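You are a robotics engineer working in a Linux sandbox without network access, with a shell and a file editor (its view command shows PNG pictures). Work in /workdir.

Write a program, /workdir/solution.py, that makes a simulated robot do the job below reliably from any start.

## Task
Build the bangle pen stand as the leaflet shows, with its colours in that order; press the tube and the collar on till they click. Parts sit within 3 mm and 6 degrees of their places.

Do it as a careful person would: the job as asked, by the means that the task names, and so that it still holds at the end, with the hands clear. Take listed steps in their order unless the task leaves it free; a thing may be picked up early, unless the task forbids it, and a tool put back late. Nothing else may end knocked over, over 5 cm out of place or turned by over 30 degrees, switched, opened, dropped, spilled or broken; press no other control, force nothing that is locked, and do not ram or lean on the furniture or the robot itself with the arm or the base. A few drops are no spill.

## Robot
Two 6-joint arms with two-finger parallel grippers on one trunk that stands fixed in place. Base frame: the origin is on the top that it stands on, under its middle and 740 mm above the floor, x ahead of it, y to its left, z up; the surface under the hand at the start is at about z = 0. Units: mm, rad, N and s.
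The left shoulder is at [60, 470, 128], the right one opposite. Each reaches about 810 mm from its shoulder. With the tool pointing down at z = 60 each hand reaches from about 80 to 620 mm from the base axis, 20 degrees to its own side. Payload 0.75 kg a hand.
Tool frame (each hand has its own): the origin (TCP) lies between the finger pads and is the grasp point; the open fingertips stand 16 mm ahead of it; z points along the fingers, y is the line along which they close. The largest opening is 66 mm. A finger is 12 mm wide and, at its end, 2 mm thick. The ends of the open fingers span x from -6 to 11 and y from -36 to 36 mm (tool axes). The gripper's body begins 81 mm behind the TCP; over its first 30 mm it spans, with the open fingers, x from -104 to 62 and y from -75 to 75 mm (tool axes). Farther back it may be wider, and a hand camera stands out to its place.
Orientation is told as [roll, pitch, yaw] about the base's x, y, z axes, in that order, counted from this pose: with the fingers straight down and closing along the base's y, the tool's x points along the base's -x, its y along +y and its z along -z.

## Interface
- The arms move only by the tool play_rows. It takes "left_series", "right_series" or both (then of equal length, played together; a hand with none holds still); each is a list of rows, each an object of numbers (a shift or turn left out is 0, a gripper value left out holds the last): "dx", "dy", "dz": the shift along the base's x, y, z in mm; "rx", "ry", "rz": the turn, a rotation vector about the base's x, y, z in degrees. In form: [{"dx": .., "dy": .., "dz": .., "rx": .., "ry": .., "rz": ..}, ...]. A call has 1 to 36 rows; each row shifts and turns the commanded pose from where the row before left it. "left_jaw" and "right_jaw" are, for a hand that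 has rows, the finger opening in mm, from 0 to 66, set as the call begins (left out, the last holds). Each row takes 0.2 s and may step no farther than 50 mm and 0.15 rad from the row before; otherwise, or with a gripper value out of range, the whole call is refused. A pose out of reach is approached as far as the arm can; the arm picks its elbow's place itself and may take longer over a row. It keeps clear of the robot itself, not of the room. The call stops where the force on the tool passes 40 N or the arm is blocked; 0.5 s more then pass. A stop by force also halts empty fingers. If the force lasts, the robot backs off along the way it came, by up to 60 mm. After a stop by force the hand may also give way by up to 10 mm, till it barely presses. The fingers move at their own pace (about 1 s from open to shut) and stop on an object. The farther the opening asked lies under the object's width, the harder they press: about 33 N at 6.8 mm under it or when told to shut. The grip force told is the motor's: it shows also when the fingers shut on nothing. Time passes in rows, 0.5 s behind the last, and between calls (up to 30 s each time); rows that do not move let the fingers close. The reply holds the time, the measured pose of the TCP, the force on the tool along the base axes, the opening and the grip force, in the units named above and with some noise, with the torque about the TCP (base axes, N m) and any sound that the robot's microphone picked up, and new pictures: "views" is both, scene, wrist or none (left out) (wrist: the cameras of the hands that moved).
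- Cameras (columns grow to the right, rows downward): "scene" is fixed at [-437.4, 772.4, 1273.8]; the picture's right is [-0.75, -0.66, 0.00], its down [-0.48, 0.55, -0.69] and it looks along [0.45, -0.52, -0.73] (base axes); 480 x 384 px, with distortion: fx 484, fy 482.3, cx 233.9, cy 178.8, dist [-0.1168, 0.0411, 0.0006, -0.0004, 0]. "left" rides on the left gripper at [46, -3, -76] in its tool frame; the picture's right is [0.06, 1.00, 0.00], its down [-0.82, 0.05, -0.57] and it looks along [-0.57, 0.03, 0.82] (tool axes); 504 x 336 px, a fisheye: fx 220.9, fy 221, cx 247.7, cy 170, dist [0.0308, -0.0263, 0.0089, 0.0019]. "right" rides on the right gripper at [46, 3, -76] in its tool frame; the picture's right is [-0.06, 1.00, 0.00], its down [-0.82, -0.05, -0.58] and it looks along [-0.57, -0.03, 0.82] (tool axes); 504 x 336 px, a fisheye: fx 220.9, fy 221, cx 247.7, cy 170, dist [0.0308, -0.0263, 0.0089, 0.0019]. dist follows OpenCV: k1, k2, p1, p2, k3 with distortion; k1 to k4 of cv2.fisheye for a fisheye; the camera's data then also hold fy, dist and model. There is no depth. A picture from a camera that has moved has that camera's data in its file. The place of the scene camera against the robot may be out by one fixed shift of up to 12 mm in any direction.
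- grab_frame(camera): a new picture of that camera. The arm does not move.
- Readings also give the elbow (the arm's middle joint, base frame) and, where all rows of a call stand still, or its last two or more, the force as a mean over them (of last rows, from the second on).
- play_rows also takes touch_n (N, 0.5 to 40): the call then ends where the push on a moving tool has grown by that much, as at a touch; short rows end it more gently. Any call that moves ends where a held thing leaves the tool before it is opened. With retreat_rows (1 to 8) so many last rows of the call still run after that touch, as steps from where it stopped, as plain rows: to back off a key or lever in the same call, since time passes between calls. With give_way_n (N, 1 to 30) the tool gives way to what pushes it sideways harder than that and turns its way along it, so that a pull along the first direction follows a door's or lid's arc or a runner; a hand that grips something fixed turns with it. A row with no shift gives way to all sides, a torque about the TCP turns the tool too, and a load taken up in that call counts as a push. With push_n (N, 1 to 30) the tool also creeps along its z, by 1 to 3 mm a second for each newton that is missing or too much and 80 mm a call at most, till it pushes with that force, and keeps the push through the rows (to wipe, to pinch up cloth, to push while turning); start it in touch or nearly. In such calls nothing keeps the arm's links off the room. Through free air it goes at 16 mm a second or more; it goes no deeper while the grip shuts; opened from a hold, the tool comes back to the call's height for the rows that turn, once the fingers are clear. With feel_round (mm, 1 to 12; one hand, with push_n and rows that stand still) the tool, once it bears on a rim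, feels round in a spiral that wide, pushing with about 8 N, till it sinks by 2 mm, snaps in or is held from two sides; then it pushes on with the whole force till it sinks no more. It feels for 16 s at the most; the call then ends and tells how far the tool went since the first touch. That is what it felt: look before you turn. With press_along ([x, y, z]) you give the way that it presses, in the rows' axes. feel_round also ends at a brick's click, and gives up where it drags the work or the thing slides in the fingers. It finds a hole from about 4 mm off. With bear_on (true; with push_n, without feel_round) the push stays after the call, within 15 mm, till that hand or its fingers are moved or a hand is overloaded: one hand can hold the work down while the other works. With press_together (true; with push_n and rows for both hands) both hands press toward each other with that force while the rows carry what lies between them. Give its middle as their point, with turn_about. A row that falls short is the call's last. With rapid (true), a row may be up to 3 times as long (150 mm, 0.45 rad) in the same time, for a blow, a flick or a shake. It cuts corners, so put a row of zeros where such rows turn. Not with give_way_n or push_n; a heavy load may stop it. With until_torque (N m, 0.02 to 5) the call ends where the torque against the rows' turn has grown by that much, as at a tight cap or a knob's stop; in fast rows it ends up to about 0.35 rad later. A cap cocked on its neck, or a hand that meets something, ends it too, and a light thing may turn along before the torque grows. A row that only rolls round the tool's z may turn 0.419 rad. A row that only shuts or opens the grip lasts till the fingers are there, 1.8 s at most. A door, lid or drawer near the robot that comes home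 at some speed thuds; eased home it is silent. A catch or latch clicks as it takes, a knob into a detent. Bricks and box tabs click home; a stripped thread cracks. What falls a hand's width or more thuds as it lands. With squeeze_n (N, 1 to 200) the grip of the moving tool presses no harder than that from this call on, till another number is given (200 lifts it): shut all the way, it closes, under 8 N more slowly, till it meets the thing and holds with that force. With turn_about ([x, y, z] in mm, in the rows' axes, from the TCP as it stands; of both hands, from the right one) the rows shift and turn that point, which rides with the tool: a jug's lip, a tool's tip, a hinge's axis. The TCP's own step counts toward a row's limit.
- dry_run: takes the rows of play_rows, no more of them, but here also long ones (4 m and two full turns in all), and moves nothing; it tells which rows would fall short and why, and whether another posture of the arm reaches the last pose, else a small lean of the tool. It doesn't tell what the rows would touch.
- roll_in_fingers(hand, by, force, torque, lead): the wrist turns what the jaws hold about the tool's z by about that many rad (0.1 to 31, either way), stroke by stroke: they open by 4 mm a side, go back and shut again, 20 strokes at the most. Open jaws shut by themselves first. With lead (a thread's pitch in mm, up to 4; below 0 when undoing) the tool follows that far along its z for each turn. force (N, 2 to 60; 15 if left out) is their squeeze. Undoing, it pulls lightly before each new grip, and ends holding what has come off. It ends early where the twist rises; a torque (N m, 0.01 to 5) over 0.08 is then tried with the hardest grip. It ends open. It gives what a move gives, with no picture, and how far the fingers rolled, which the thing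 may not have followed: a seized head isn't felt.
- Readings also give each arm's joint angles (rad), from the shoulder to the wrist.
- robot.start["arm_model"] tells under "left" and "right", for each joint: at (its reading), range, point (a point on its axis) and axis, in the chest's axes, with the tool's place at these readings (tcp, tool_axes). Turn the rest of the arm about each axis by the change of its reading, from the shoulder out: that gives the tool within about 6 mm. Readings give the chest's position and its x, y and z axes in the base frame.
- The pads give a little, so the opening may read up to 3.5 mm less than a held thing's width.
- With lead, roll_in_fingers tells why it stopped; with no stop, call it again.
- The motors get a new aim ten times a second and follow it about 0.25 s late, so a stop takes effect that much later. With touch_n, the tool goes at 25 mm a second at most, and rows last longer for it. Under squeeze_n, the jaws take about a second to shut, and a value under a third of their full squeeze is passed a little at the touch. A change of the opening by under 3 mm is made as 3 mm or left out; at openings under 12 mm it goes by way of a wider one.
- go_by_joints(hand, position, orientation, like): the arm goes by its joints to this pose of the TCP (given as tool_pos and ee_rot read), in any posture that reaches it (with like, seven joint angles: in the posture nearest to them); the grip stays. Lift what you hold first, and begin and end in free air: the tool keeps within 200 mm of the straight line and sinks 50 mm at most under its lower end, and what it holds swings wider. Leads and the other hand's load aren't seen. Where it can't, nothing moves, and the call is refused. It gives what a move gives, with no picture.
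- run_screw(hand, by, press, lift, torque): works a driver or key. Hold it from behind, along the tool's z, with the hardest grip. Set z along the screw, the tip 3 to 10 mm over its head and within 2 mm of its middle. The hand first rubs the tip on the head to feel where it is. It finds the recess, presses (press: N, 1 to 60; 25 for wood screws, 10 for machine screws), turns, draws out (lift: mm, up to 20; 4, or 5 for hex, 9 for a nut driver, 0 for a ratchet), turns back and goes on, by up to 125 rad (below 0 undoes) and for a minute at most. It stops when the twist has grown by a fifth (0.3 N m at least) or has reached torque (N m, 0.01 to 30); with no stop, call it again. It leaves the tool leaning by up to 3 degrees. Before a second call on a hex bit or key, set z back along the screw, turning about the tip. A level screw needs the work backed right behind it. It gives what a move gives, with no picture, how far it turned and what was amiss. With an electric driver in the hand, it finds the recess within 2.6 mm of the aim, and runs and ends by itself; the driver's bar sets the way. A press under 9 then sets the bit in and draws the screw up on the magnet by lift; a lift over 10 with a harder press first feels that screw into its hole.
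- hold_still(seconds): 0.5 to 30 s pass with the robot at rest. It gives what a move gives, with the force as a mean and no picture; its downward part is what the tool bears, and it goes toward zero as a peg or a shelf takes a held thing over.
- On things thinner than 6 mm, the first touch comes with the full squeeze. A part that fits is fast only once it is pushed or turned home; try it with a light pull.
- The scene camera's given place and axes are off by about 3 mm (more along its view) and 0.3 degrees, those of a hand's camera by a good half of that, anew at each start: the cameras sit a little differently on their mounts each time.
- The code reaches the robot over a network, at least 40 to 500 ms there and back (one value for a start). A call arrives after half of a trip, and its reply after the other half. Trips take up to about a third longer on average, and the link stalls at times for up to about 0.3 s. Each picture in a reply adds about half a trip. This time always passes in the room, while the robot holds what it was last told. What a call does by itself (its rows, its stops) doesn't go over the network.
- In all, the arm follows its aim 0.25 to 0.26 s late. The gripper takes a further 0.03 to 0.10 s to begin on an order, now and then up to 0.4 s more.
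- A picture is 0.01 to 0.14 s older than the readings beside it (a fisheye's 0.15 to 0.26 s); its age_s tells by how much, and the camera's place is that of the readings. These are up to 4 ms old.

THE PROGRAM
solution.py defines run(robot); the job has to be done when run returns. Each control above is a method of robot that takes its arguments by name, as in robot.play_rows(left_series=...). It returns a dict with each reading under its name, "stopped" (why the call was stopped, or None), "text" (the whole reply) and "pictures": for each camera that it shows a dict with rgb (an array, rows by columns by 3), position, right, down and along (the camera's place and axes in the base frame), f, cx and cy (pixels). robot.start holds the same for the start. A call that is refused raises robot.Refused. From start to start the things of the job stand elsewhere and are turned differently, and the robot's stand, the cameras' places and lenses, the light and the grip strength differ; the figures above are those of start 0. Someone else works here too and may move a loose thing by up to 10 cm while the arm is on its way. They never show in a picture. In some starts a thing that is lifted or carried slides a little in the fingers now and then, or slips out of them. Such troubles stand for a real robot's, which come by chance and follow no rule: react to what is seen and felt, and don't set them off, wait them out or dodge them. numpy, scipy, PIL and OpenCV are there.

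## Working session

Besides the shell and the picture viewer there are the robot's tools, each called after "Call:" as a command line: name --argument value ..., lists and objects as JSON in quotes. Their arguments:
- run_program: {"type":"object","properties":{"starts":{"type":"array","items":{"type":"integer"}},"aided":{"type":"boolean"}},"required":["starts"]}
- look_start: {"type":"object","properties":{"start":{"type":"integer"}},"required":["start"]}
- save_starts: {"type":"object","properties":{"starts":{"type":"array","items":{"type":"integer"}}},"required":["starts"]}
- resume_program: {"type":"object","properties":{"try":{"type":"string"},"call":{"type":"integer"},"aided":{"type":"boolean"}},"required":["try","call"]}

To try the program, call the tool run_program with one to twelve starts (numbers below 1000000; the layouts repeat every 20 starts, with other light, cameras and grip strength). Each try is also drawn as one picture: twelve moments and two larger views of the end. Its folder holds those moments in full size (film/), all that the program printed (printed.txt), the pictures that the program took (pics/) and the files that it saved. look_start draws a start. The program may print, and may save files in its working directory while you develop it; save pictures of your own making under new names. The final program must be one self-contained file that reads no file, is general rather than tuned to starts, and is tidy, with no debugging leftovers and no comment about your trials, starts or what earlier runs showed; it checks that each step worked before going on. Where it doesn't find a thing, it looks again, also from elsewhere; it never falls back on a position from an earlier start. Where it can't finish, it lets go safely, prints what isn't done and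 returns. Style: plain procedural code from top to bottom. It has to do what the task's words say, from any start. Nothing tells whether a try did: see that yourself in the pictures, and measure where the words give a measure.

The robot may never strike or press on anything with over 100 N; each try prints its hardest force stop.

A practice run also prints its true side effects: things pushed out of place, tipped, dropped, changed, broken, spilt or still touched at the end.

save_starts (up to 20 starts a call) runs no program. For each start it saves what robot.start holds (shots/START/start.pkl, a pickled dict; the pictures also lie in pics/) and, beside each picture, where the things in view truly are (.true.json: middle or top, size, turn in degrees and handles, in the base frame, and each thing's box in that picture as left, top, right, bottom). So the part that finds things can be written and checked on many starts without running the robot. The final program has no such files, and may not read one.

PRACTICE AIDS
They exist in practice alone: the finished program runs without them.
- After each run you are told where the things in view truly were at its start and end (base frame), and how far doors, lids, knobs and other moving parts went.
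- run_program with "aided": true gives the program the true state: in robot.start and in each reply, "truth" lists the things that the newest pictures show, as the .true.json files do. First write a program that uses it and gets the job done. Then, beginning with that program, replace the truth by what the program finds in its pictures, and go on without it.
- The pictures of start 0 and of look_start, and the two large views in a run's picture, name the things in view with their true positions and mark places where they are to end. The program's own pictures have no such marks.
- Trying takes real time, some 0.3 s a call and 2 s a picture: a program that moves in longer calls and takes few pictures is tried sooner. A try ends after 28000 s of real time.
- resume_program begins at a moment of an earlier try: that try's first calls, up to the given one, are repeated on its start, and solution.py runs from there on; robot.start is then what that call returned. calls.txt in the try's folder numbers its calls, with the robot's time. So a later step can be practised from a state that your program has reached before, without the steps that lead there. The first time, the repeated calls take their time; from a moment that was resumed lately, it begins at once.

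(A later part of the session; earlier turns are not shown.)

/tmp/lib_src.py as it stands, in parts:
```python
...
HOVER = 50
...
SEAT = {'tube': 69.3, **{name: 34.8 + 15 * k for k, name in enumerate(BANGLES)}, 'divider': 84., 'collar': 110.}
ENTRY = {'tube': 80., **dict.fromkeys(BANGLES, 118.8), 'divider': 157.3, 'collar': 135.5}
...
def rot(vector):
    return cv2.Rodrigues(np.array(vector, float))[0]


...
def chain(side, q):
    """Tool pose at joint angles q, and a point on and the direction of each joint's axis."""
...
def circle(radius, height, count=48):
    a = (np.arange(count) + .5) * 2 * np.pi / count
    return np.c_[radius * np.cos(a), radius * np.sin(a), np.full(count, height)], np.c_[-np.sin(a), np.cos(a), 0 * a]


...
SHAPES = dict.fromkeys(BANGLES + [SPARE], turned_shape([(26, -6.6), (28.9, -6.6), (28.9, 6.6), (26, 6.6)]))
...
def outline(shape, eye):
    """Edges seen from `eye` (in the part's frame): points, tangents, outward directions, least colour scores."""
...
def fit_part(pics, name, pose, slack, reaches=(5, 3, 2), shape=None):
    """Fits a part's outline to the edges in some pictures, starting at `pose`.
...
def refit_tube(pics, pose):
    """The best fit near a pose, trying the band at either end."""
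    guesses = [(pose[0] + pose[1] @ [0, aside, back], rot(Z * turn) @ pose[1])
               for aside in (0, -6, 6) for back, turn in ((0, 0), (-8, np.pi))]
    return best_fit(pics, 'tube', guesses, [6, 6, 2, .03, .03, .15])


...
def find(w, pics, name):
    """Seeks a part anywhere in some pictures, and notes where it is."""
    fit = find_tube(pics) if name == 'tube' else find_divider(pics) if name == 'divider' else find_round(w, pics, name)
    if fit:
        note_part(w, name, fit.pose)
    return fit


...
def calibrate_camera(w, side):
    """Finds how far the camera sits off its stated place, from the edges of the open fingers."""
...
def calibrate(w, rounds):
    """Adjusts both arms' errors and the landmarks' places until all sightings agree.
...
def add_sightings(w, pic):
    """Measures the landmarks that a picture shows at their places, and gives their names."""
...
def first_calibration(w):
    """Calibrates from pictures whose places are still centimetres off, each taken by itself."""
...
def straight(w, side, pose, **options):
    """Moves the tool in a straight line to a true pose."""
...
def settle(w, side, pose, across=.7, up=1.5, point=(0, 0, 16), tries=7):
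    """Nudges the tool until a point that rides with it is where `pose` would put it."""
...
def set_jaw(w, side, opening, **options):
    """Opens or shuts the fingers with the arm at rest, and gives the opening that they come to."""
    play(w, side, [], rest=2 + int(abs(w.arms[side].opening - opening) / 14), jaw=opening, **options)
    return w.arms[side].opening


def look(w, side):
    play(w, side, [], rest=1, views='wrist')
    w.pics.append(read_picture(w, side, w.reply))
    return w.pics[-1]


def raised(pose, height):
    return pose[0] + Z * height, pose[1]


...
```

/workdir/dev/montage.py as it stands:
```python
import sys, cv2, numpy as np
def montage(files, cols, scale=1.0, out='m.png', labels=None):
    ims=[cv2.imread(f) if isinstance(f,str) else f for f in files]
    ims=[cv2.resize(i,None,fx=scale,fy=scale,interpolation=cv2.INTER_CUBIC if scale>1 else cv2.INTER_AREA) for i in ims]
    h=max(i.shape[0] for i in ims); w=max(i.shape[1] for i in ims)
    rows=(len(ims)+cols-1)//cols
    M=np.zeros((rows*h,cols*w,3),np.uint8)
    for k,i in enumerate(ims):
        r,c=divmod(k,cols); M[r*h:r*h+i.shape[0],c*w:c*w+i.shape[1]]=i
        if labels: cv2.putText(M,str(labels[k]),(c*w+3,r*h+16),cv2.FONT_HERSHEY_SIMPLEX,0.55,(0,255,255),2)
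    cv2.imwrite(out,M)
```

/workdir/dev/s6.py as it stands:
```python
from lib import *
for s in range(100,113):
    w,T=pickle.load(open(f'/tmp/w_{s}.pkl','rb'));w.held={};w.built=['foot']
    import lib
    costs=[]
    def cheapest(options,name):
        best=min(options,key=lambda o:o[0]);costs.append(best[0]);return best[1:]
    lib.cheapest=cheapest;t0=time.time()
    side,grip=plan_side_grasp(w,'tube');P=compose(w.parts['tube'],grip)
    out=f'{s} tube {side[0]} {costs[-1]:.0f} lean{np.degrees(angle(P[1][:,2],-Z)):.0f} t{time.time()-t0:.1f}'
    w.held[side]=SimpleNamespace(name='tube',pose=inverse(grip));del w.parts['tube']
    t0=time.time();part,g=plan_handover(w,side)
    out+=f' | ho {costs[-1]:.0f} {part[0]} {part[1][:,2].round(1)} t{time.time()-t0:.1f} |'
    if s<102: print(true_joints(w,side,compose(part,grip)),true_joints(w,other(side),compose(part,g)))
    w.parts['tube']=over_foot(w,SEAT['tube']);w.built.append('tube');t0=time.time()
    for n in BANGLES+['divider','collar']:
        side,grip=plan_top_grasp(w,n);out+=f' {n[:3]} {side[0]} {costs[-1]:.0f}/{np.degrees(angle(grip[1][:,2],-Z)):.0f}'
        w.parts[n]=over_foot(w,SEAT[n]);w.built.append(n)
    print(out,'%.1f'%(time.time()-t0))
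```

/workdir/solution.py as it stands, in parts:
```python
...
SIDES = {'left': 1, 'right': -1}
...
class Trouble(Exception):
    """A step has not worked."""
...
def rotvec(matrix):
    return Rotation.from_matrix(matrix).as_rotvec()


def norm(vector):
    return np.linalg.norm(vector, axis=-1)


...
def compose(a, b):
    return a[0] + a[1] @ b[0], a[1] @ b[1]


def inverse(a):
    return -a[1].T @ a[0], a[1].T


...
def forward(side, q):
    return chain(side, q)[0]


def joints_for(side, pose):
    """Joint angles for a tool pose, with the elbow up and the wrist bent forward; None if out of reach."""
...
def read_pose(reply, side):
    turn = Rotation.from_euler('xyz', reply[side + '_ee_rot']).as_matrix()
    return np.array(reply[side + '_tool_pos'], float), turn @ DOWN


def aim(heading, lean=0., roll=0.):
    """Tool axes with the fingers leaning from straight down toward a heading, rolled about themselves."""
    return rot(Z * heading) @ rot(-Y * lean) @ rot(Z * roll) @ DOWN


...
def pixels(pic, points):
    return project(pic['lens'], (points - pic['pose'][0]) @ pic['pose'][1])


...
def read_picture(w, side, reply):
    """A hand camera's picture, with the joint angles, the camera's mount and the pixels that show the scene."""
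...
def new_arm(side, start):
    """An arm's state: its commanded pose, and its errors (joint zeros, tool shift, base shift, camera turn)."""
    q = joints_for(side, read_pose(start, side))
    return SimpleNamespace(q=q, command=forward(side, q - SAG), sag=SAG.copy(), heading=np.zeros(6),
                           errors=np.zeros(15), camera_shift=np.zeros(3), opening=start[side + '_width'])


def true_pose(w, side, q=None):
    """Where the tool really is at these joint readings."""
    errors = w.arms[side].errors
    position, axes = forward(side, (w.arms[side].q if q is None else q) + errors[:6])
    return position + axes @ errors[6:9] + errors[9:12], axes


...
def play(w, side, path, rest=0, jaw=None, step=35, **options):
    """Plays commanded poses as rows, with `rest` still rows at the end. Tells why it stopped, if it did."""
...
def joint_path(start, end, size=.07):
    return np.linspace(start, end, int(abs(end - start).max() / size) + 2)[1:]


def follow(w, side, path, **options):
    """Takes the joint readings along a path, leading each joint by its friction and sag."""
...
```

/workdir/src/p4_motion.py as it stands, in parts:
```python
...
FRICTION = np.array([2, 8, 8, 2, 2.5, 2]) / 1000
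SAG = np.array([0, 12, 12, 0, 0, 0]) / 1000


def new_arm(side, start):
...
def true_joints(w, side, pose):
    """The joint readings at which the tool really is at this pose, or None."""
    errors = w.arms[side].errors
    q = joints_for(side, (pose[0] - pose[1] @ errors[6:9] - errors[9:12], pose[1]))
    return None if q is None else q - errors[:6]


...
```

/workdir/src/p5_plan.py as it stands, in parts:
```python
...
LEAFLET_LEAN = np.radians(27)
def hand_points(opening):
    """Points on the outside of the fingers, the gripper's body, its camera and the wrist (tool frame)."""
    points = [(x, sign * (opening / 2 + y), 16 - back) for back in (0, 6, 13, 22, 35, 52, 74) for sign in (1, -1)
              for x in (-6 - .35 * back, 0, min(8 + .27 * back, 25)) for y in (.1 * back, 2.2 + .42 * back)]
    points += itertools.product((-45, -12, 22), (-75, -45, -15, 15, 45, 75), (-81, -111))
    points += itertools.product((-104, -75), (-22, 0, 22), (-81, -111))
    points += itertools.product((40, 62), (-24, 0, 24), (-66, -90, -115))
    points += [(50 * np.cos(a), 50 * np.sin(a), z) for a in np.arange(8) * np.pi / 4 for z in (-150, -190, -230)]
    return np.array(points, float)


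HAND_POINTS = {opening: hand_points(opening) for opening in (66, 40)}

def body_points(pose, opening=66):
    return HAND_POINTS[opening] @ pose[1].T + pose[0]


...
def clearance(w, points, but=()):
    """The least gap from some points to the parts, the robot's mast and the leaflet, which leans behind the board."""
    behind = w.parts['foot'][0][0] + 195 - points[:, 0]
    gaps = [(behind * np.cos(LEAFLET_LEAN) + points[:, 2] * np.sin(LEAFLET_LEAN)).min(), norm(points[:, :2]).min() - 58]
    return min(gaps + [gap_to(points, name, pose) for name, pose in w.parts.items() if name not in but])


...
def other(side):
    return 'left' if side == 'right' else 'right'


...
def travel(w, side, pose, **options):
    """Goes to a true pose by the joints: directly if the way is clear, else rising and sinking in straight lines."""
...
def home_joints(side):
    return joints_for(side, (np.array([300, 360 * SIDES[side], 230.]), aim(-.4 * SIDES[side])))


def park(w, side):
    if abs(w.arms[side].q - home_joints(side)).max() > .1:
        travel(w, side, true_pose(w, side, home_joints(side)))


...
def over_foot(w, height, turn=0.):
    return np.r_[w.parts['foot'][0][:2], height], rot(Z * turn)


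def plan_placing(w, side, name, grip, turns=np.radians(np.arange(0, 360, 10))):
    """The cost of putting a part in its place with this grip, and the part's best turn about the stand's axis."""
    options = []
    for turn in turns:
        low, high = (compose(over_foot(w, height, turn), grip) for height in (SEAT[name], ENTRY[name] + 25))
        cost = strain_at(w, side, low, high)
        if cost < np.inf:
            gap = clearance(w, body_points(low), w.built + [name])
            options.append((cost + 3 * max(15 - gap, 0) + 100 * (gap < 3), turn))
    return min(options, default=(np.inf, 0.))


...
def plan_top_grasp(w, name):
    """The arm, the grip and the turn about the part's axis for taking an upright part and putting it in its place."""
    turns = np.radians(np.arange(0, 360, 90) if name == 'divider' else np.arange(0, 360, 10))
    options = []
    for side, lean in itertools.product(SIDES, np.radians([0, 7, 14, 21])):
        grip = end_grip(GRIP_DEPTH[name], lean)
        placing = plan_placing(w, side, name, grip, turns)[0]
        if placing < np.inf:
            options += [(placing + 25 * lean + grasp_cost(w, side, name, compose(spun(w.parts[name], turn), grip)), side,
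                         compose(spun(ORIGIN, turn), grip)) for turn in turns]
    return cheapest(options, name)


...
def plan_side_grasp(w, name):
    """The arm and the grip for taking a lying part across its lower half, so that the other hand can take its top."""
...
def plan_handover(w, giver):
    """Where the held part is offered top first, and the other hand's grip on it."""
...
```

View /workdir/m.png

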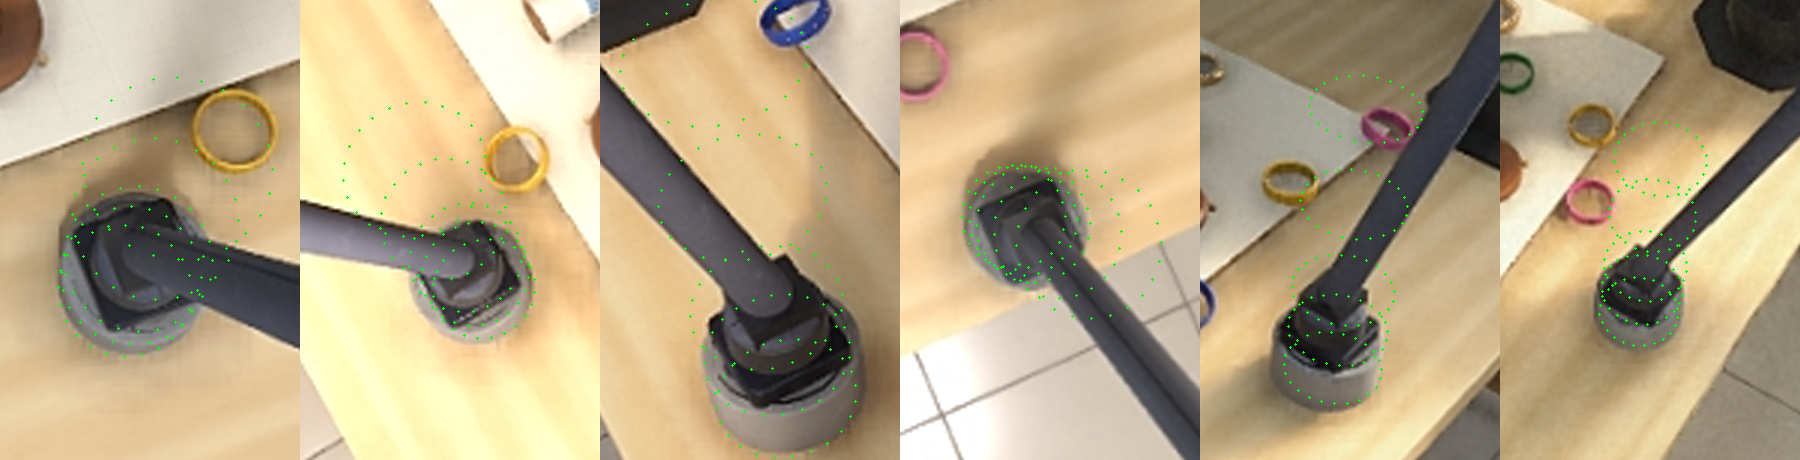

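```bash
cd /workdir/src && python - <<'E'
s=open('p5_plan.py').read()
s=s.replace("""    gaps = [(behind * np.cos(LEAFLET_LEAN) + points[:, 2] * np.sin(LEAFLET_LEAN)).min(), norm(points[:, :2]).min() - 58]
""","""    x, y, z = points.T
    mast = np.hypot(x + .4 * np.maximum(z - 80, 0), y) - np.interp(z, (80, 130), (54, 32))
    gaps = [(behind * np.cos(LEAFLET_LEAN) + z * np.sin(LEAFLET_LEAN)).min(), mast.min()]
""").replace("    behind = w.parts['foot'][0][0] + 195 - points[:, 0]\n    x, y, z = points.T\n","    x, y, z = points.T\n    behind = w.parts['foot'][0][0] + 195 - x\n")
s=s.replace("itertools.product((40, 62), (-24, 0, 24), (-66, -90, -115))","itertools.product((32, 62), (-24, 0, 24), (-68, -90, -115))")
s=s.replace("""            gap = clearance(w, body_points(low), w.built + [name])
""","""            points = body_points(low)
            gap = min(clearance(w, points, w.built + [name]), clearance(w, points[FINGER_POINTS:], [name]) + 8)
""")
s=s.replace("HAND_POINTS = {","FINGER_POINTS = 84\nHAND_POINTS = {")
s=s.replace("""    for side, lean in itertools.product(SIDES, np.radians([0, 7, 14, 21])):
        grip""","""    for side, lean in itertools.product(SIDES, np.radians([0, 7, 14, 21, -7, -14, -21])):
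        grip""").replace("placing + 25 * lean + grasp_cost","placing + 25 * abs(lean) + grasp_cost")
open('p5_plan.py','w').write(s)
E
cd ../dev; python s6.py | grep tube | cut -d'|' -f3
cd ../src; cat > p6_steps.py <<'E'


# ---------------------------------------------------------------- looking around

# Places of the left tool (the right one mirrors them): x, y, z, then heading, lean and roll in degrees.
SURVEY = [(320, 250, 220, 10, 20, 20), (330, 290, 190, -50, 0, -30), (210, 300, 220, 25, -22, 0), (170, 230, 200, -35, -12, 0),
          (200, 60, 200, -85, -10, 0), (330, 40, 200, -35, 15, 0), (300, 150, 190, -130, -15, 0)]


def survey_pose(side, view):
    x, y, z, heading, lean, roll = view
    s = SIDES[side]
    return np.array([x, s * y, z]), aim(*np.radians([s * heading, lean, s * roll]))


def survey(w):
    """Looks over the board with both hands, calibrates them and finds the parts."""
    replies = [(side, w.reply) for side in SIDES]
    follow(w, 'right', joint_path(w.arms['right'].q, home_joints('right')))
    for side in SIDES:
        for view in SURVEY:
            follow(w, side, joint_path(w.arms[side].q, joints_for(side, survey_pose(side, view))), rest=2, views='wrist')
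            replies.append((side, w.reply))
        follow(w, side, joint_path(w.arms[side].q, home_joints(side)))
    w.pics = [read_picture(w, side, reply) for side, reply in replies]
    for side in SIDES:
        calibrate_camera(w, side)
    w.pics = [read_picture(w, side, reply) for side, reply in replies]
    first_calibration(w)
    for name in ('tube', 'divider'):
        find(w, w.pics, name)


def observe(w, side):
    """Takes a picture, and refines the calibration with it."""
    pic = look(w, side)
    pic['confirmed'] = add_sightings(w, pic)
    calibrate(w, [2, 1, 1])
    return pic


def in_hand(w, pic, name, guess, slack=(4, 1, 4, .1, .15, .1)):
    """Fits a held part in the tool's frame."""
    view = dict(pic, pose=compose(inverse(true_pose(w, pic['side'], pic['q'])), pic['pose']))
    return fit_part([view], name, guess, slack, (10, 6, 3, 2))
E
cat > /workdir/dev/dbg.py <<'E'


# ======== dev only
import pickle,time,os
np.set_printoptions(precision=1,suppress=True,linewidth=200)
class Spy:
    def __init__(s,robot,n=0): s.r=robot;s.n=n;s.start=robot.start;s.Refused=robot.Refused;s.log=[];s.truth={}
    def __getattr__(s,k):
        def f(**kw):
            r=getattr(s.r,k)(**kw);s.n+=1
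            s.log.append((s.n,k,kw,{a:b for a,b in r.items() if a!='pictures'}))
            for t in r.get('truth') or []: s.truth[t['name']]=t
            extra=[l for l in r['text'].split('\n') if not l.startswith(('left_','right_','clock','chest','left joints','right joints','truth'))]
            if r['stopped'] or extra: print(f'   [{s.n}]',r['stopped'],'|',' / '.join(extra)[:300])
            return r
        return f
def slim(p): return {k:(v.astype(np.uint8) if k=='rgb' else v) for k,v in p.items() if k not in('maps','plan','saturation','hue','free')}
def checkpoint(w,tag):
    d={k:v for k,v in vars(w).items() if k not in('robot','stand','reply')}
    d['pics']=[slim(p) for p in w.pics];d['n']=w.robot.n
    pickle.dump(d,open(f'ck_{tag}.pkl','wb'));print('== checkpoint',tag,'call',w.robot.n)
def restore(robot,path):
    d=pickle.load(open(path,'rb'));w=SimpleNamespace(**d);w.robot=Spy(robot,d['n']);w.reply=robot.start;w.stand=None
    return w
def dump(w):
    pickle.dump(dict(log=w.robot.log,pics=[slim(p) for p in w.pics],arms=w.arms,parts=w.parts),open('log.pkl','wb'))
def draw(pic,items,scale=2):
    im=cv2.resize(np.ascontiguousarray(pic['rgb'][:,:,::-1].astype(np.uint8)),None,fx=scale,fy=scale,interpolation=cv2.INTER_CUBIC)
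    for name,pose in items:
        sh=SHAPES[name] if isinstance(name,str) else name
        P=outline(sh,compose(inverse(pose),pic['pose'])[0])[0]
        for u in pixels(pic,P@pose[1].T+pose[0]): cv2.circle(im,tuple(np.round(((u+.5)*scale-.5)*16).astype(int)),12,(0,255,0),-1,cv2.LINE_AA,4)
    return im[::-1,::-1].copy()
def show(w,tag,pic,*items): cv2.imwrite(f'v{w.robot.n:03d}_{tag}.png',draw(pic,items))
def fmt(pose): return f'{pose[0]} {np.degrees(rotvec(pose[1]))}'
def status(w,side,tag=''):
    r=w.reply;print(f'   {tag} [{w.robot.n}] tcp',true_pose(w,side)[0],'lag',(read_pose(r,side)[0]-w.arms[side].command[0]),'F',r[side+'_wrist_force'],'w',r[side+'_width'],r[side+'_grip_force'])
def truth(w,name):
    for k,t in w.robot.truth.items():
        if name in k and 'thin' not in k: return t['centre'],t['tilt'],t['yaw'],t['foot_top_z']
E
cat > /workdir/dev/exp4.py <<'E'
def run(robot):
    w=SimpleNamespace(robot=Spy(robot),reply=robot.start,arms={s:new_arm(s,robot.start) for s in SIDES},pics=[],marks=[],mark_of={},parts={},stand=None,held={},built=['foot'])
    try:
        survey(w);checkpoint(w,'survey')
        name='tube'
        side,grip=plan_side_grasp(w,name)
        travel(w,side,raised(compose(w.parts[name],grip),HOVER),rest=2)
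        pic=observe(w,side);f=refit_tube([pic],w.parts[name]);print(side,pic['confirmed'],f.pose[0]-w.parts[name][0],f.match,truth(w,name))
        show(w,'hover',pic,(name,f.pose));w.parts[name]=f.pose
        g=compose(f.pose,grip)
        straight(w,side,raised(g,25));status(w,side,'pre');print(settle(w,side,raised(g,25),1,3));status(w,side)
        straight(w,side,g);print(settle(w,side,g,1.5,2));status(w,side,'at');print(g[0])
        set_jaw(w,side,0,squeeze_n=25);status(w,side,'shut')
        held=compose(inverse(true_pose(w,side)),f.pose);del w.parts[name]
        straight(w,side,raised(g,70),rest=2);status(w,side,'up')
        pic=observe(w,side);f=in_hand(w,pic,name,held,(4,1,4,.1,.15,.1));print(fmt(held),fmt(f.pose),f.match,f.view)
        show(w,'held',pic,(name,compose(true_pose(w,side),f.pose)))
        w.held[side]=SimpleNamespace(name=name,pose=f.pose)
        part,grip=plan_handover(w,side);b=other(side)
        travel(w,side,compose(part,inverse(f.pose)),rest=2)
        part=compose(true_pose(w,side),f.pose)
        travel(w,b,compose((part[0]+HOVER*part[1][:,2],part[1]),grip),rest=2)
        pic=observe(w,b);f=fit_part([pic],name,part,[4,4,4,.05,.05,.05],(12,6,3,2));print('handover seen',f.pose[0]-part[0],f.match,f.view,truth(w,name))
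        show(w,'offer',pic,(name,f.pose));part=f.pose
        g=compose(part,grip);pre=compose((part[0]+25*part[1][:,2],part[1]),grip)
        straight(w,b,pre);print(settle(w,b,pre,1,1.5));straight(w,b,g);print(settle(w,b,g,1,1.5));status(w,b,'at')
        set_jaw(w,b,0,squeeze_n=30);status(w,b,'shut');status(w,side,'giver')
        held=compose(inverse(true_pose(w,b)),part)
        set_jaw(w,side,66);del w.held[side];status(w,b,'freed')
        P=true_pose(w,side);straight(w,side,(P[0]-55*P[1][:,2],P[1]))
        pic=observe(w,b);f=in_hand(w,pic,name,held);print(fmt(held),fmt(f.pose),f.match,f.view)
        show(w,'taken',pic,(name,compose(true_pose(w,b),f.pose)))
        w.held[b]=SimpleNamespace(name=name,pose=f.pose)
        park(w,side)
        cost,turn=plan_placing(w,b,name,inverse(f.pose))
        travel(w,b,compose(over_foot(w,ENTRY[name]+15,turn),inverse(f.pose)),rest=2)
        pic=observe(w,b);f=in_hand(w,pic,name,f.pose);print(fmt(f.pose),f.match,f.view,pic['confirmed'],truth(w,name),w.parts['foot'][0],truth(w,'foot'))
        show(w,'over',pic,(name,compose(true_pose(w,b),f.pose)),('foot',w.parts['foot']));w.held[b].pose=f.pose
        checkpoint(w,'over')
        T=lambda z:compose(over_foot(w,z,turn),inverse(f.pose));pt=compose(f.pose,(-42*Z,np.eye(3)))[0]
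        straight(w,b,T(ENTRY[name]+3));print(settle(w,b,T(ENTRY[name]+3),.6,2,pt))
        for k in range(12):
            c=w.arms[b].command;st=play(w,b,[raised(c,-3)],rest=1);status(w,b,'down');print('     ',compose(true_pose(w,b),f.pose)[0]-np.r_[w.parts['foot'][0][:2],0])
            if st or 'click' in w.reply['text']: break
        pic=look(w,b);show(w,'pressed',pic,(name,over_foot(w,SEAT[name])));print(truth(w,name))
        set_jaw(w,b,66);straight(w,b,raised(true_pose(w,b),60),rest=2);pic=look(w,b);show(w,'done',pic,(name,over_foot(w,SEAT[name])));print(truth(w,name))
        checkpoint(w,'tube')
    finally: dump(w)
E
cd /workdir; cat src/p*.py dev/dbg.py dev/exp4.py > solution.py
```

```text
 red l 0/0 yel r 4/7 gre r 4/7 blu l 0/0 pin r 3/7 div l 4/7 col r 5/7 2.2
 red l 0/0 yel r 1/0 gre r 0/0 blu l 1/0 pin r 0/0 div l 1/0 col r 0/0 4.1
 red l 0/0 yel l 1/0 gre r 4/7 blu l 0/0 pin r 5/7 div l 7/14 col r 5/7 2.0
 red l 6/14 yel r 0/0 gre r 0/0 blu r 3/7 pin r 0/0 div r 7/14 col r 1/0 2.0
 red l 0/0 yel l 8/14 gre r 1/0 blu r 0/0 pin r 10/21 div r 4/7 col r 0/0 2.5
 red l 0/0 yel r 4/7 gre r 0/0 blu l 0/0 pin r 0/0 div l 4/7 col r 0/0 5.0
 red l 0/0 yel l 0/0 gre r 3/7 blu r 4/7 pin l 1/0 div r 10/21 col r 5/7 2.7
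 red l 6/14 yel r 0/0 gre r 2/0 blu r 0/0 pin r 0/0 div r 1/0 col r 1/0 2.0
 red l 0/0 yel l 1/0 gre r 1/0 blu l 4/7 pin r 4/7 div l 0/0 col r 3/7 3.5
 red l 1/0 yel l 7/14 gre r 1/0 blu l inf/0 pin r 5/7 div l 0/0 col r 3/7 3.3
 red l 6/14 yel r 4/7 gre r 0/0 blu r 1/0 pin r 0/0 div r 0/0 col r 0/0 2.1
 red l 0/0 yel r 0/0 gre r 0/0 blu l 1/0 pin r 0/0 div r 4/7 col r 0/0 2.3
 red l 0/0 yel l 0/0 gre r 3/7 blu l 1/0 pin r 4/7 div l 1/0 col r 4/7 3.0
```

Call:
run_program --starts '[100]' --aided true

```text
start 100: the program ran to its end; ended at 165 s after 66 calls; force stops 0; side effects: ps tube broken; picture: runs/008_start100/film.png
truly, at the start (base frame, mm): red silk bangle middle [323.0, 157.0, 20.0], turned -19.0 degrees; yellow silk bangle middle [174.0, -173.0, 14.0], turned -24.0 degrees; green silk bangle middle [438.0, -20.0, 20.0], turned 14.0 degrees; blue silk bangle middle [177.0, 63.0, 14.0], turned 64.0 degrees; pink silk bangle middle [280.0, -223.0, 20.0], turned -168.0 degrees; card divider middle [433.0, 65.0, 58.0], turned -107.0 degrees; card tube middle [424.0, 165.0, 37.0], turned 155.0 degrees; pearl collar middle [447.0, -120.0, 18.0], turned 36.0 degrees; round foot middle [303.0, 40.0, 25.0], turned -90.0 degrees; purple silk bangle middle [413.0, 240.0, 20.0], turned -90.0 degrees; cream work board middle [343.0, 40.0, 10.0], turned -90.0 degrees; pen stand leaflet middle [621.0, 24.0, 133.0], turned -86.0 degrees
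truly, at the end (base frame, mm): red silk bangle middle [323.0, 157.0, 20.0], turned -19.0 degrees; yellow silk bangle middle [174.0, -173.0, 14.0], turned -24.0 degrees; green silk bangle middle [438.0, -20.0, 20.0], turned 14.0 degrees; blue silk bangle middle [177.0, 63.0, 14.0], turned 64.0 degrees; pink silk bangle middle [280.0, -223.0, 20.0], turned -168.0 degrees; card divider middle [491.0, 84.0, 36.0], turned -86.0 degrees; card tube middle [379.0, 43.0, 40.0], turned 87.0 degrees; pearl collar middle [447.0, -120.0, 18.0], turned 36.0 degrees; round foot middle [304.0, 40.0, 25.0], turned -90.0 degrees; cream work board middle [343.0, 40.0, 10.0], turned -90.0 degrees; purple silk bangle middle [413.0, 240.0, 20.0], turned -90.0 degrees; pen stand leaflet middle [621.0, 24.0, 133.0], turned -86.0 degrees; thin bangle middle [258.0, 720.0, 18.0], turned -90.0 degrees; bangle rest middle [258.0, 720.0, 8.0], turned -90.0 degrees
0
[-23.8  -1.4   3.9] [  0.3 -91.1  -0.1] [-24.1  -0.8   3.1] [  1.5 -90.3  -5.2] 0.6003268701275761 0.8189655172413793
handover seen [ 2.8  0.5 -4.6] 0.7319587628865979 0.9897959183673469 ([341.0, -4.0, 129.0], 54, 111.0, [83.0, 176.0])
True
True
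   at [35] tcp [355.2 -26.5 151. ] lag [ -1.1  -2.8 -14.7] F [-4.8, -3.5, -2.6] w 66.0 0.1
   [36] None | heard: crack
   shut [36] tcp [355.3 -26.9 150.5] lag [ -0.9  -3.2 -15.1] F [2.4, 1.3, 0.9] w 36.0 24.7
   giver [36] tcp [328.3  19.8 118.9] lag [-2.8  1.7 -8.8] F [-1.8, 2.9, 0.6] w 41.9 21.3
   freed [37] tcp [355.3 -26.2 151.7] lag [ -1.   -2.5 -14. ] F [1.6, 0.4, -0.3] w 36.0 25.4
[ 2.7 -0.3 37.1] [ 140.3 -105.4   -8.4] [ 2.3  0.6 39.5] [ 143.  -108.6   -9.8] 0.26449582467187854 0.7708333333333334
[ 6.5  1.1 33.9] [-142.8  106.6    3.3] 0.20162280635963037 0.7816091954022989 ['foot', 'green', 'purple', 'collar'] ([301.0, 39.0, 93.0], 3, 114.0, [49.0, 136.0]) [303.8  42.8  24.9] ([303.0, 40.0, 25.0], 0, -90.0, [12.0, 38.0])
== checkpoint over call 42
False
   down [51] tcp [308.4  46.4 113.4] lag [-8.7  6.9 21.8] F [-0.3, 4.2, 22.8] w 35.6 24.9
      [-1.6  0.9 79.5]
   down [52] tcp [308.8  46.8 108.8] lag [-8.3  7.3 20.3] F [1.8, 8.4, 23.5] w 35.3 29.9
      [-1.   1.5 74.8]
   down [53] tcp [309.1  47.  108.5] lag [-8.   7.5 23. ] F [-1.4, 1.9, 23.1] w 35.0 28.9
      [-0.7  1.7 74.5]
   down [54] tcp [310.7  47.7 104.2] lag [-6.4  8.2 21.8] F [-5.1, -8.0, 17.9] w 34.0 26.4
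      [ 0.9  2.4 70.3]
   down [55] tcp [310.7  47.7 104.1] lag [-6.4  8.2 24.7] F [2.0, 7.0, 25.1] w 34.0 26.4
      [ 0.9  2.4 70.2]
   down [56] tcp [311.6  48.1 103.6] lag [-5.5  8.6 27.2] F [3.5, 13.3, 30.8] w 34.3 26.6
      [ 1.9  3.  69.7]
   down [57] tcp [312.6  48.6 102.9] lag [-4.5  9.1 29.5] F [4.6, 13.4, 31.7] w 34.3 26.1
      [ 3.   3.7 68.9]
   down [58] tcp [313.5  49.4 101.4] lag [-3.6  9.9 31. ] F [5.6, 12.9, 32.6] w 34.0 26.5
      [ 3.9  4.7 67.4]
   down [59] tcp [313.9  49.5 101.2] lag [-3.2 10.  33.8] F [-0.2, 1.4, 30.5] w 34.0 26.2
      [ 4.4  4.8 67.2]
   down [60] tcp [315.2  49.1  94.8] lag [-1.9  9.6 30.4] F [4.6, 13.1, 32.6] w 34.0 25.6
      [ 5.6  4.4 60.8]
   down [61] tcp [316.1  49.8  94.3] lag [-1.  10.3 32.9] F [5.2, 12.0, 32.6] w 34.3 26.4
      [ 6.6  5.2 60.3]
   down [62] tcp [318.6  50.4  91.7] lag [ 1.5 10.9 33.3] F [7.6, 18.2, 34.7] w 34.0 25.9
      [ 9.3  6.2 57.6]
([318.0, 47.0, 79.0], 10, 100.0, [32.0, 125.0])
([379.0, 43.0, 40.0], 103, 87.0, [-3.0, 83.0])
== checkpoint tube call 66
```

```bash
cd /workdir/runs/008_start100; head -24 printed.txt; ls; python -c "
import sys; sys.path.insert(0,'/workdir/dev')
from montage import *
import glob
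fs=sorted(glob.glob('v*.png'))[:6]
montage(fs,3,.62,'/workdir/m.png',fs)
"
```

```text
== checkpoint survey call 17
left ['green'] [-0.7  0.5  0.4] 0.8420033792032247 ([424.0, 165.0, 37.0], 90, 155.0, [12.0, 61.0])
   pre [20] tcp [398.7 163.7  69.7] lag [-2.9  0.5 -2.7] F [1.4, -1.2, 3.9] w 66.0 0.1
True
    [21] tcp [399.2 164.1  68.2] lag [-3.7  0.1 -4.2] F [-1.0, 0.0, 1.8] w 66.0 0.1
True
   at [22] tcp [400.5 164.5  45.2] lag [-2.3  0.7 -2.1] F [0.6, -1.7, 3.1] w 66.0 0.0
[399.8 164.   44.7]
   shut [23] tcp [399.7 165.3  42.1] lag [-3.1  1.5 -5.2] F [-2.7, 1.5, 2.3] w 45.2 19.7
   up [24] tcp [400.8 164.4 106.6] lag [ -4.1   2.3 -22.6] F [1.5, -1.1, -6.6] w 45.2 20.0
[-23.8  -1.4   3.9] [  0.3 -91.1  -0.1] [-24.1  -0.8   3.1] [  1.5 -90.3  -5.2] 0.6003268701275761 0.8189655172413793
handover seen [ 2.8  0.5 -4.6] 0.7319587628865979 0.9897959183673469 ([341.0, -4.0, 129.0], 54, 111.0, [83.0, 176.0])
True
True
   at [35] tcp [355.2 -26.5 151. ] lag [ -1.1  -2.8 -14.7] F [-4.8, -3.5, -2.6] w 66.0 0.1
   [36] None | heard: crack
   shut [36] tcp [355.3 -26.9 150.5] lag [ -0.9  -3.2 -15.1] F [2.4, 1.3, 0.9] w 36.0 24.7
   giver [36] tcp [328.3  19.8 118.9] lag [-2.8  1.7 -8.8] F [-1.8, 2.9, 0.6] w 41.9 21.3
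   freed [37] tcp [355.3 -26.2 151.7] lag [ -1.   -2.5 -14. ] F [1.6, 0.4, -0.3] w 36.0 25.4
[ 2.7 -0.3 37.1] [ 140.3 -105.4   -8.4] [ 2.3  0.6 39.5] [ 143.  -108.6   -9.8] 0.26449582467187854 0.7708333333333334
[ 6.5  1.1 33.9] [-142.8  106.6    3.3] 0.20162280635963037 0.7816091954022989 ['foot', 'green', 'purple', 'collar'] ([301.0, 39.0, 93.0], 3, 114.0, [49.0, 136.0]) [303.8  42.8  24.9] ([303.0, 40.0, 25.0], 0, -90.0, [12.0, 38.0])
== checkpoint over call 42
False
   down [51] tcp [308.4  46.4 113.4] lag [-8.7  6.9 21.8] F [-0.3, 4.2, 22.8] w 35.6 24.9
calls.txt
ck_over.pkl
ck_survey.pkl
ck_tube.pkl
film
film.png
log.pkl
pics
printed.txt
solution.py
v019_hover.png
v025_held.png
v028_offer.png
v039_taken.png
v042_over.png
v063_pressed.png
v066_done.png
```

View /workdir/m.png

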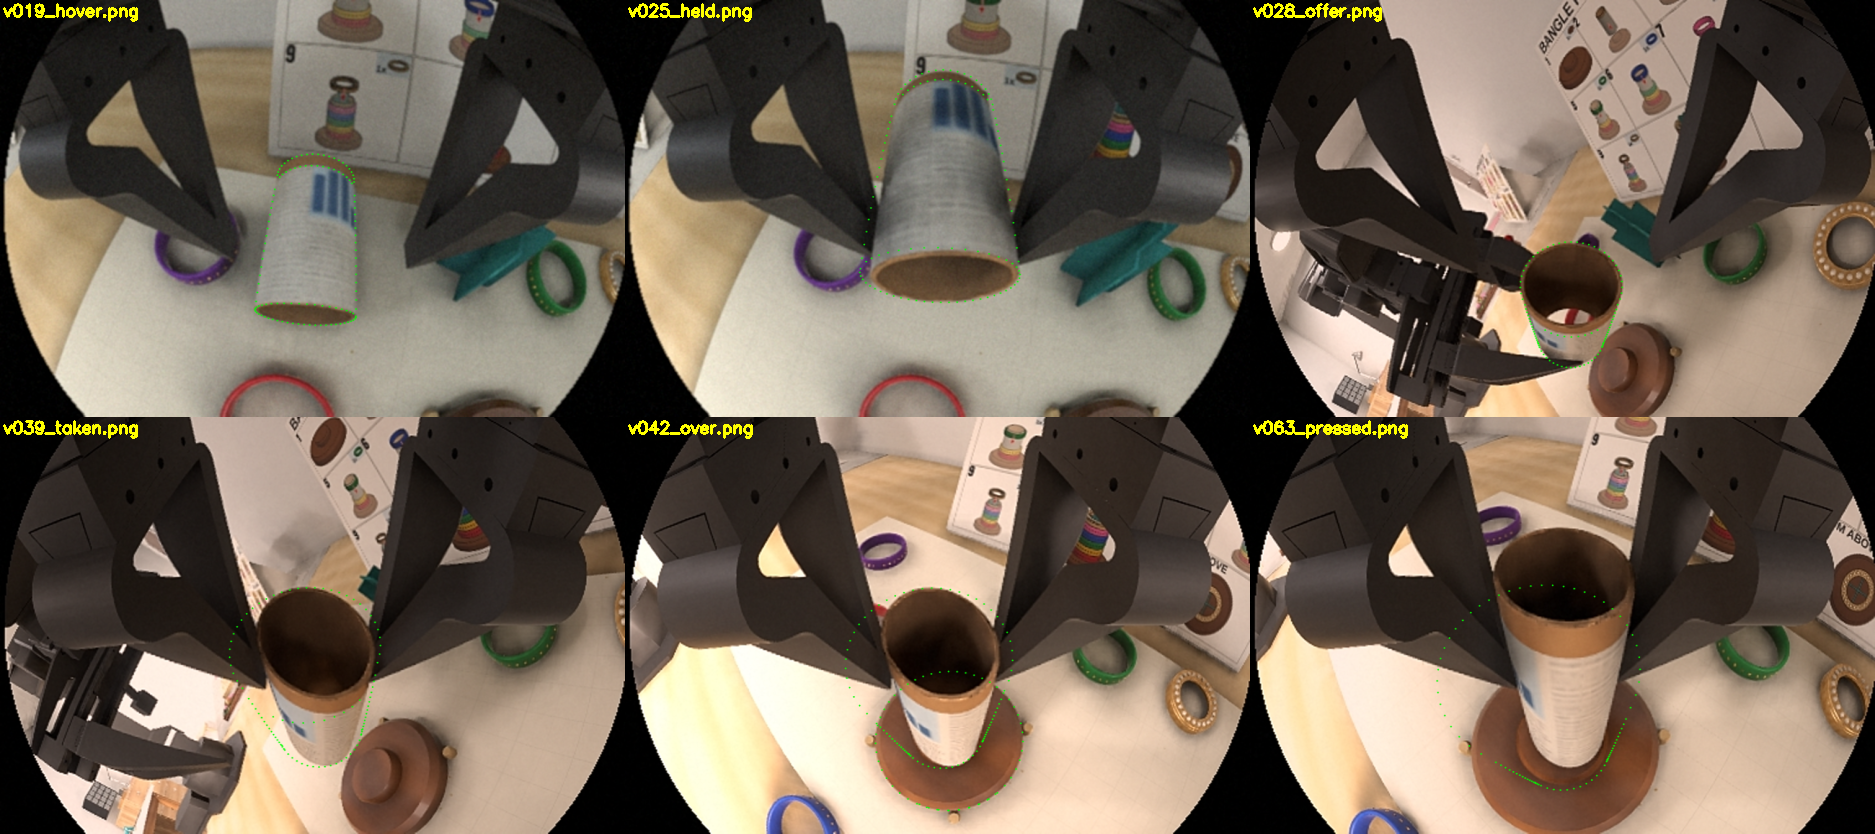

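```bash
cd /workdir/dev; cat > s8.py <<'E'
from lib import *
D=pickle.load(open(sys.argv[1]+'/log.pkl','rb'))
st=pickle.load(open('../runs/006_start100/log.pkl','rb'))[0][1]
C={s:new_arm(s,st).command for s in SIDES};R={s:[] for s in SIDES}
for n,k,kw,r in D['log']:
    for s in SIDES:
        if s+'_series' in kw:
            for row in kw[s+'_series']:
                if row: C[s]=(C[s][0]+[row['dx'],row['dy'],row['dz']],rot(np.radians([row['rx'],row['ry'],row['rz']]))@C[s][1])
            q=joints_for(s,read_pose(r,s));(p,_),P,W=chain(s,q);J=np.vstack([np.cross(W,p-P).T/1000,W.T])
            R[s].append(np.r_[joints_for(s,C[s])-q,J.T@np.r_[r[s+'_wrist_force'],r[s+'_torque']],n])
for s in SIDES:
    A=np.array(R[s])
    for j in range(6):
        M=np.c_[A[:,j],np.ones(len(A))];x=np.linalg.lstsq(M,-A[:,6+j],rcond=None)[0]
        print(s,j,'K %.1f Nm/rad off %.1f mrad rms %.3f range'%(x[0],-x[1]/x[0]*1000,np.std(M@x+A[:,6+j])),A[:,j].min()*1000//1,A[:,j].max()*1000//1)
print((A[-16:,:6]*1000).round());print(A[-16:,6:12])
E
python s8.py ../runs/008_start100
```

```text
left 0 K -36.2 Nm/rad off -2.8 mrad rms 0.250 range -4.0 3.0
left 1 K 58.8 Nm/rad off -13.9 mrad rms 0.899 range -37.0 -3.0
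left 2 K 214.5 Nm/rad off -11.5 mrad rms 0.888 range -26.0 4.0
left 3 K 2.2 Nm/rad off 6.0 mrad rms 0.114 range -12.0 5.0
left 4 K -2.0 Nm/rad off 102.3 mrad rms 1.273 range -8.0 9.0
left 5 K -1.9 Nm/rad off 0.2 mrad rms 0.027 range -8.0 10.0
right 0 K 46.8 Nm/rad off 3.9 mrad rms 0.540 range -18.0 8.0
right 1 K 303.9 Nm/rad off -15.2 mrad rms 3.652 range -33.0 38.0
right 2 K 197.8 Nm/rad off -12.9 mrad rms 2.259 range -31.0 56.0
right 3 K 33.4 Nm/rad off 2.2 mrad rms 0.209 range -6.0 13.0
right 4 K -68.6 Nm/rad off 3.2 mrad rms 1.829 range -18.0 14.0
right 5 K 4.8 Nm/rad off -1.5 mrad rms 0.030 range -6.0 17.0
[[-17.  27.  20.  -6.  -8.   7.]
 [-18.  39.  -7.  -2.  15.   6.]
 [-18.  36.   8.  -1.   4.   4.]
 [-16.  28.  19.   0.   1.   4.]
 [-16.  26.  31.   0. -10.   2.]
 [-15.  26.  39.   0. -14.   3.]
 [-14.  28.  44.  -0. -15.   2.]
 [-13.  30.  45.  -0. -11.   1.]
 [-12.  31.  53.   0. -18.   2.]
 [-10.  31.  42.  -2.  -8.   3.]
 [ -9.  27.  56.  -1. -17.   2.]
 [ -5.  35.  43.  -2.   1.   2.]
 [ -4.  34.  45.  -2.   0.   4.]
 [  8. -15.  14.   4.  -9.   1.]
 [ -3. -17.   4.   3.  -8.   4.]
 [ -3. -17.   4.   3.  -8.   4.]]
[[  1.23 -12.88  -7.2    0.25  -0.59  -0.04]
 [  1.25 -13.44  -8.32   0.37  -1.61  -0.09]
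 [  1.27 -12.98  -6.92   0.39  -0.08  -0.08]
 [  0.71 -10.19  -4.     0.     1.64  -0.06]
 [  0.72 -14.23  -8.46  -0.08  -1.21  -0.02]
 [  1.55 -17.75 -11.35   0.3   -2.59  -0.03]
 [  0.97 -18.31 -11.77   0.1   -2.74   0.  ]
 [  0.34 -18.94 -12.18  -0.12  -2.83  -0.  ]
 [  0.49 -17.33  -9.28  -0.06  -0.2   -0.05]
 [  0.92 -19.03 -12.24   0.18  -2.77   0.02]
 [  0.35 -19.03 -12.1   -0.01  -2.62   0.  ]
 [  0.76 -20.67 -14.2    0.19  -4.14  -0.01]
 [  0.43 -18.94 -13.15   0.16  -3.98  -0.03]
 [ -0.76  -3.91  -2.6   -0.13  -0.66  -0.01]
 [ -0.02   0.76   1.54  -0.07   1.98   0.05]
 [  0.08   0.61   1.3   -0.06   1.7   -0.02]]
```

```bash
cd /workdir/src; python - <<'E'
s=open('p4_motion.py').read()
s=s.replace("SAG = np.array([0, 12, 12, 0, 0, 0]) / 1000\n","SAG = np.array([0, 12, 12, 0, 0, 0]) / 1000\nSTIFFNESS = np.array([150, 360, 190, 50, 50, 10]) * 1000.  # N mm per rad\n")
s+='''

def press(w, side, pose, force, point=(0, 0, 16), **options):
    """Aims at a true pose, and beyond it by just the joints' give under a downward force at a point of the tool."""
    arm, q = w.arms[side], true_joints(w, side, pose)
    if q is None:
        raise Trouble('a place is out of reach')
    (position, axes), points, directions = chain(side, q + arm.errors[:6])
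    torque = np.cross(directions, position + axes @ point - points) @ (-force * Z)
    lead = np.sign(torque) * FRICTION * (abs(torque) > 300)
    return play(w, side, [forward(side, q + torque / STIFFNESS + lead - arm.sag)], step=4, rest=1, **options)
'''
open('p4_motion.py','w').write(s)
E
cd ../dev; python - <<'E'
s=open('dbg.py').read()
s=s.replace("d['pics']=[slim(p) for p in w.pics];d['n']","d['pics']=[slim(p) for p in w.pics];d['n']")
open('dbg.py','w').write(s)
s=open('exp4.py').read()
s=s.replace("w=SimpleNamespace(robot=Spy(robot),reply=robot.start,arms={s:new_arm(s,robot.start) for s in SIDES},pics=[],marks=[],mark_of={},parts={},stand=None,held={},built=['foot'])","w=restore(robot,'/workdir/runs/008_start100/ck_survey.pkl')").replace("survey(w);checkpoint(w,'survey')\n","pass\n")
s=s.replace("squeeze_n=25","squeeze_n=8").replace("squeeze_n=30","squeeze_n=7").replace("set_jaw(w,side,0,squeeze_n=8);","set_jaw(w,side,0,squeeze_n=8);status(w,side);play(w,side,[],rest=4);")
a=s.index("        straight(w,b,T(ENTRY[name]+3))")
s=s[:a]+'''        straight(w,b,T(ENTRY[name]+5));print(settle(w,b,T(ENTRY[name]+5),.6,2,pt,4));status(w,b)
        for z in (78,74,70,66):
            straight(w,b,T(z),rest=2);status(w,b,'down');pic=look(w,b);f2=in_hand(w,pic,name,f.pose);P=compose(true_pose(w,b),f2.pose)
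            print('     ',compose(true_pose(w,b),f.pose)[0]-np.r_[w.parts['foot'][0][:2],0],P[0]-np.r_[w.parts['foot'][0][:2],0],P[1][:,2]*57,f2.match,truth(w,name))
        show(w,'pressed',pic,(name,P))
        checkpoint(w,'down')
        set_jaw(w,b,66);straight(w,b,raised(true_pose(w,b),50),rest=2);pic=look(w,b);show(w,'done',pic,(name,over_foot(w,SEAT[name])));print(truth(w,name))
        checkpoint(w,'tube')
    finally: dump(w)
'''
open('exp4.py','w').write(s)
E
cd /workdir; cat src/p*.py dev/dbg.py dev/exp4.py > solution.py; head -20 runs/008_start100/calls.txt | tail -5 | cut -c1-200
```

```text
16 72.5 s play_rows
17 76.7 s play_rows
18 97.3 s play_rows
19 98.1 s play_rows
20 99.6 s play_rows
```

Call:
resume_program --try "008_start100" --call 17 --aided true

```text
start 100: the program ran to its end; ended at 143 s after 43 calls; force stops 0; side effects: none; picture: runs/009_start100/film.png
truly, at the start (base frame, mm): red silk bangle middle [323.0, 157.0, 20.0], turned -19.0 degrees; yellow silk bangle middle [174.0, -173.0, 14.0], turned -24.0 degrees; green silk bangle middle [438.0, -20.0, 20.0], turned 14.0 degrees; blue silk bangle middle [177.0, 63.0, 14.0], turned 64.0 degrees; pink silk bangle middle [280.0, -223.0, 20.0], turned -168.0 degrees; card divider middle [433.0, 65.0, 58.0], turned -107.0 degrees; card tube middle [424.0, 165.0, 37.0], turned 155.0 degrees; pearl collar middle [447.0, -120.0, 18.0], turned 36.0 degrees; round foot middle [303.0, 40.0, 25.0], turned -90.0 degrees; purple silk bangle middle [413.0, 240.0, 20.0], turned -90.0 degrees; cream work board middle [343.0, 40.0, 10.0], turned -90.0 degrees; pen stand leaflet middle [621.0, 24.0, 133.0], turned -86.0 degrees
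truly, at the end (base frame, mm): red silk bangle middle [323.0, 157.0, 20.0], turned -19.0 degrees; yellow silk bangle middle [174.0, -173.0, 14.0], turned -24.0 degrees; green silk bangle middle [438.0, -20.0, 20.0], turned 14.0 degrees; blue silk bangle middle [177.0, 63.0, 14.0], turned 64.0 degrees; pink silk bangle middle [280.0, -223.0, 20.0], turned -168.0 degrees; card divider middle [433.0, 65.0, 58.0], turned -107.0 degrees; card tube middle [303.0, 41.0, 71.0], turned 156.0 degrees; pearl collar middle [447.0, -120.0, 18.0], turned 36.0 degrees; round foot middle [303.0, 41.0, 25.0], turned -90.0 degrees; cream work board middle [343.0, 40.0, 10.0], turned -90.0 degrees; purple silk bangle middle [413.0, 240.0, 20.0], turned -90.0 degrees; pen stand leaflet middle [621.0, 24.0, 133.0], turned -86.0 degrees; thin bangle middle [258.0, 720.0, 18.0], turned -90.0 degrees; thin bangle middle [356.0, 720.0, 18.0], turned -90.0 degrees; bangle rest middle [258.0, 720.0, 8.0], turned -90.0 degrees
5 -0.  -2.7] F [1.3, -1.3, 3.9] w 66.0 0.1
True
    [24] tcp [399.9 163.5  69.7] lag [ -4.5   3.6 -14.7] F [-1.4, 1.6, -1.6] w 66.0 0.1
True
   at [25] tcp [400.7 163.9  44.8] lag [-0.3  1.5 -2.1] F [1.6, -1.2, 3.6] w 66.0 0.0
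[400.  164.2  44.3]
    [26] tcp [400.4 164.3  41.9] lag [-0.6  1.9 -5. ] F [-1.9, 1.9, 2.7] w 47.2 5.3
   shut [27] tcp [400.4 164.3  41.9] lag [-0.6  1.9 -5. ] F [-2.0, 2.5, 3.3] w 47.2 5.6
   up [28] tcp [399.2 164.8 107.2] lag [ -3.4   4.3 -21.5] F [0.2, 0.2, -5.4] w 47.2 4.7
[-23.5   0.1   4.2] [  0.  -90.9  -0.3] [-24.1  -2.9   4.4] [  0.3 -90.6  -0.2] 0.9175241274291852 0.8362068965517241
handover seen [ 2.   1.  -2.5] 0.9247311827956989 0.9893617021276596 ([341.0, -2.0, 131.0], 55, 133.0, [84.0, 178.0])
True
True
   at [37] tcp [354.6 -26.2 152.9] lag [ 0.2 -2.3 -4.2] F [2.6, 1.6, 4.3] w 66.0 0.1
   shut [38] tcp [354.6 -26.2 151. ] lag [ 0.1 -2.3 -6.1] F [-3.1, -2.7, 1.6] w 47.5 6.5
   giver [38] tcp [329.5  21.6 120.2] lag [-1.4  2.9 -7.9] F [-0.2, -0.1, 1.9] w 47.5 6.4
   freed [39] tcp [354.5 -26.3 150.4] lag [ 0.1 -2.4 -6.7] F [0.4, 0.2, 2.1] w 47.5 6.9
[ 2.7  1.1 36.2] [ 123.6 -123.6   -7.7] [ 2.2 -0.6 38.2] [ 123.8 -123.8   -7.1] 0.9615384615384616 0.8125
[ 2.9 -0.4 38.1] [ 123.6 -123.6   -7.3] 0.9871794871794872 0.8125 ['foot', 'green', 'blue', 'purple'] ([300.0, 42.0, 93.0], 0, 158.0, [51.0, 135.0]) [303.7  42.8  24.9] ([303.0, 40.0, 25.0], 0, -90.0, [12.0, 38.0])
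== checkpoint over call 44
False
    [49] tcp [301.3  40.1 121.9] lag [ -2.3  -0.3 -13.9] F [4.8, 11.4, 2.1] w 47.5 6.4
   down [50] tcp [301.6  39.5 113.9] lag [ -0.4  -2.7 -10.1] F [2.8, 5.1, 2.2] w 47.5 6.6
      [-0.9 -2.  75.6] [-0.4 -1.5 75.6] [-0.4 -1.5 57. ] 0.9544103920385678 ([302.0, 38.0, 76.0], 2, 158.0, [33.0, 119.0])
   down [52] tcp [302.2  41.5 115.7] lag [ -1.5  -4.4 -10.4] F [-5.6, -15.5, -3.9] w 47.5 6.1
      [ 0.1  0.5 77.7] [ 0.8  1.2 76.6] [-0.5 -1.7 57. ] 0.8076923076923077 ([303.0, 41.0, 78.0], 2, 158.0, [35.0, 121.0])
   down [54] tcp [301.6  40.9 110.9] lag [-0.7 -1.7 -5.8] F [2.2, 2.9, 3.4] w 47.5 6.2
      [-0.7 -0.6 72.5] [-0.1 -0.4 73.1] [-0.6 -1.4 57. ] 0.9240506329113924 ([302.0, 40.0, 73.0], 2, 158.0, [30.0, 116.0])
   down [56] tcp [301.8  40.8 109.4] lag [-0.7 -2.5 -4.6] F [-1.9, -3.1, 2.4] w 47.5 5.9
      [-0.5 -0.5 71.1] [-0.3 -0.1 71.3] [-0.5 -1.3 57. ] 0.8987341772151899 ([302.0, 40.0, 72.0], 1, 158.0, [29.0, 114.0])
== checkpoint down call 57
([303.0, 41.0, 71.0], 0, 156.0, [29.0, 113.0])
== checkpoint tube call 60
```

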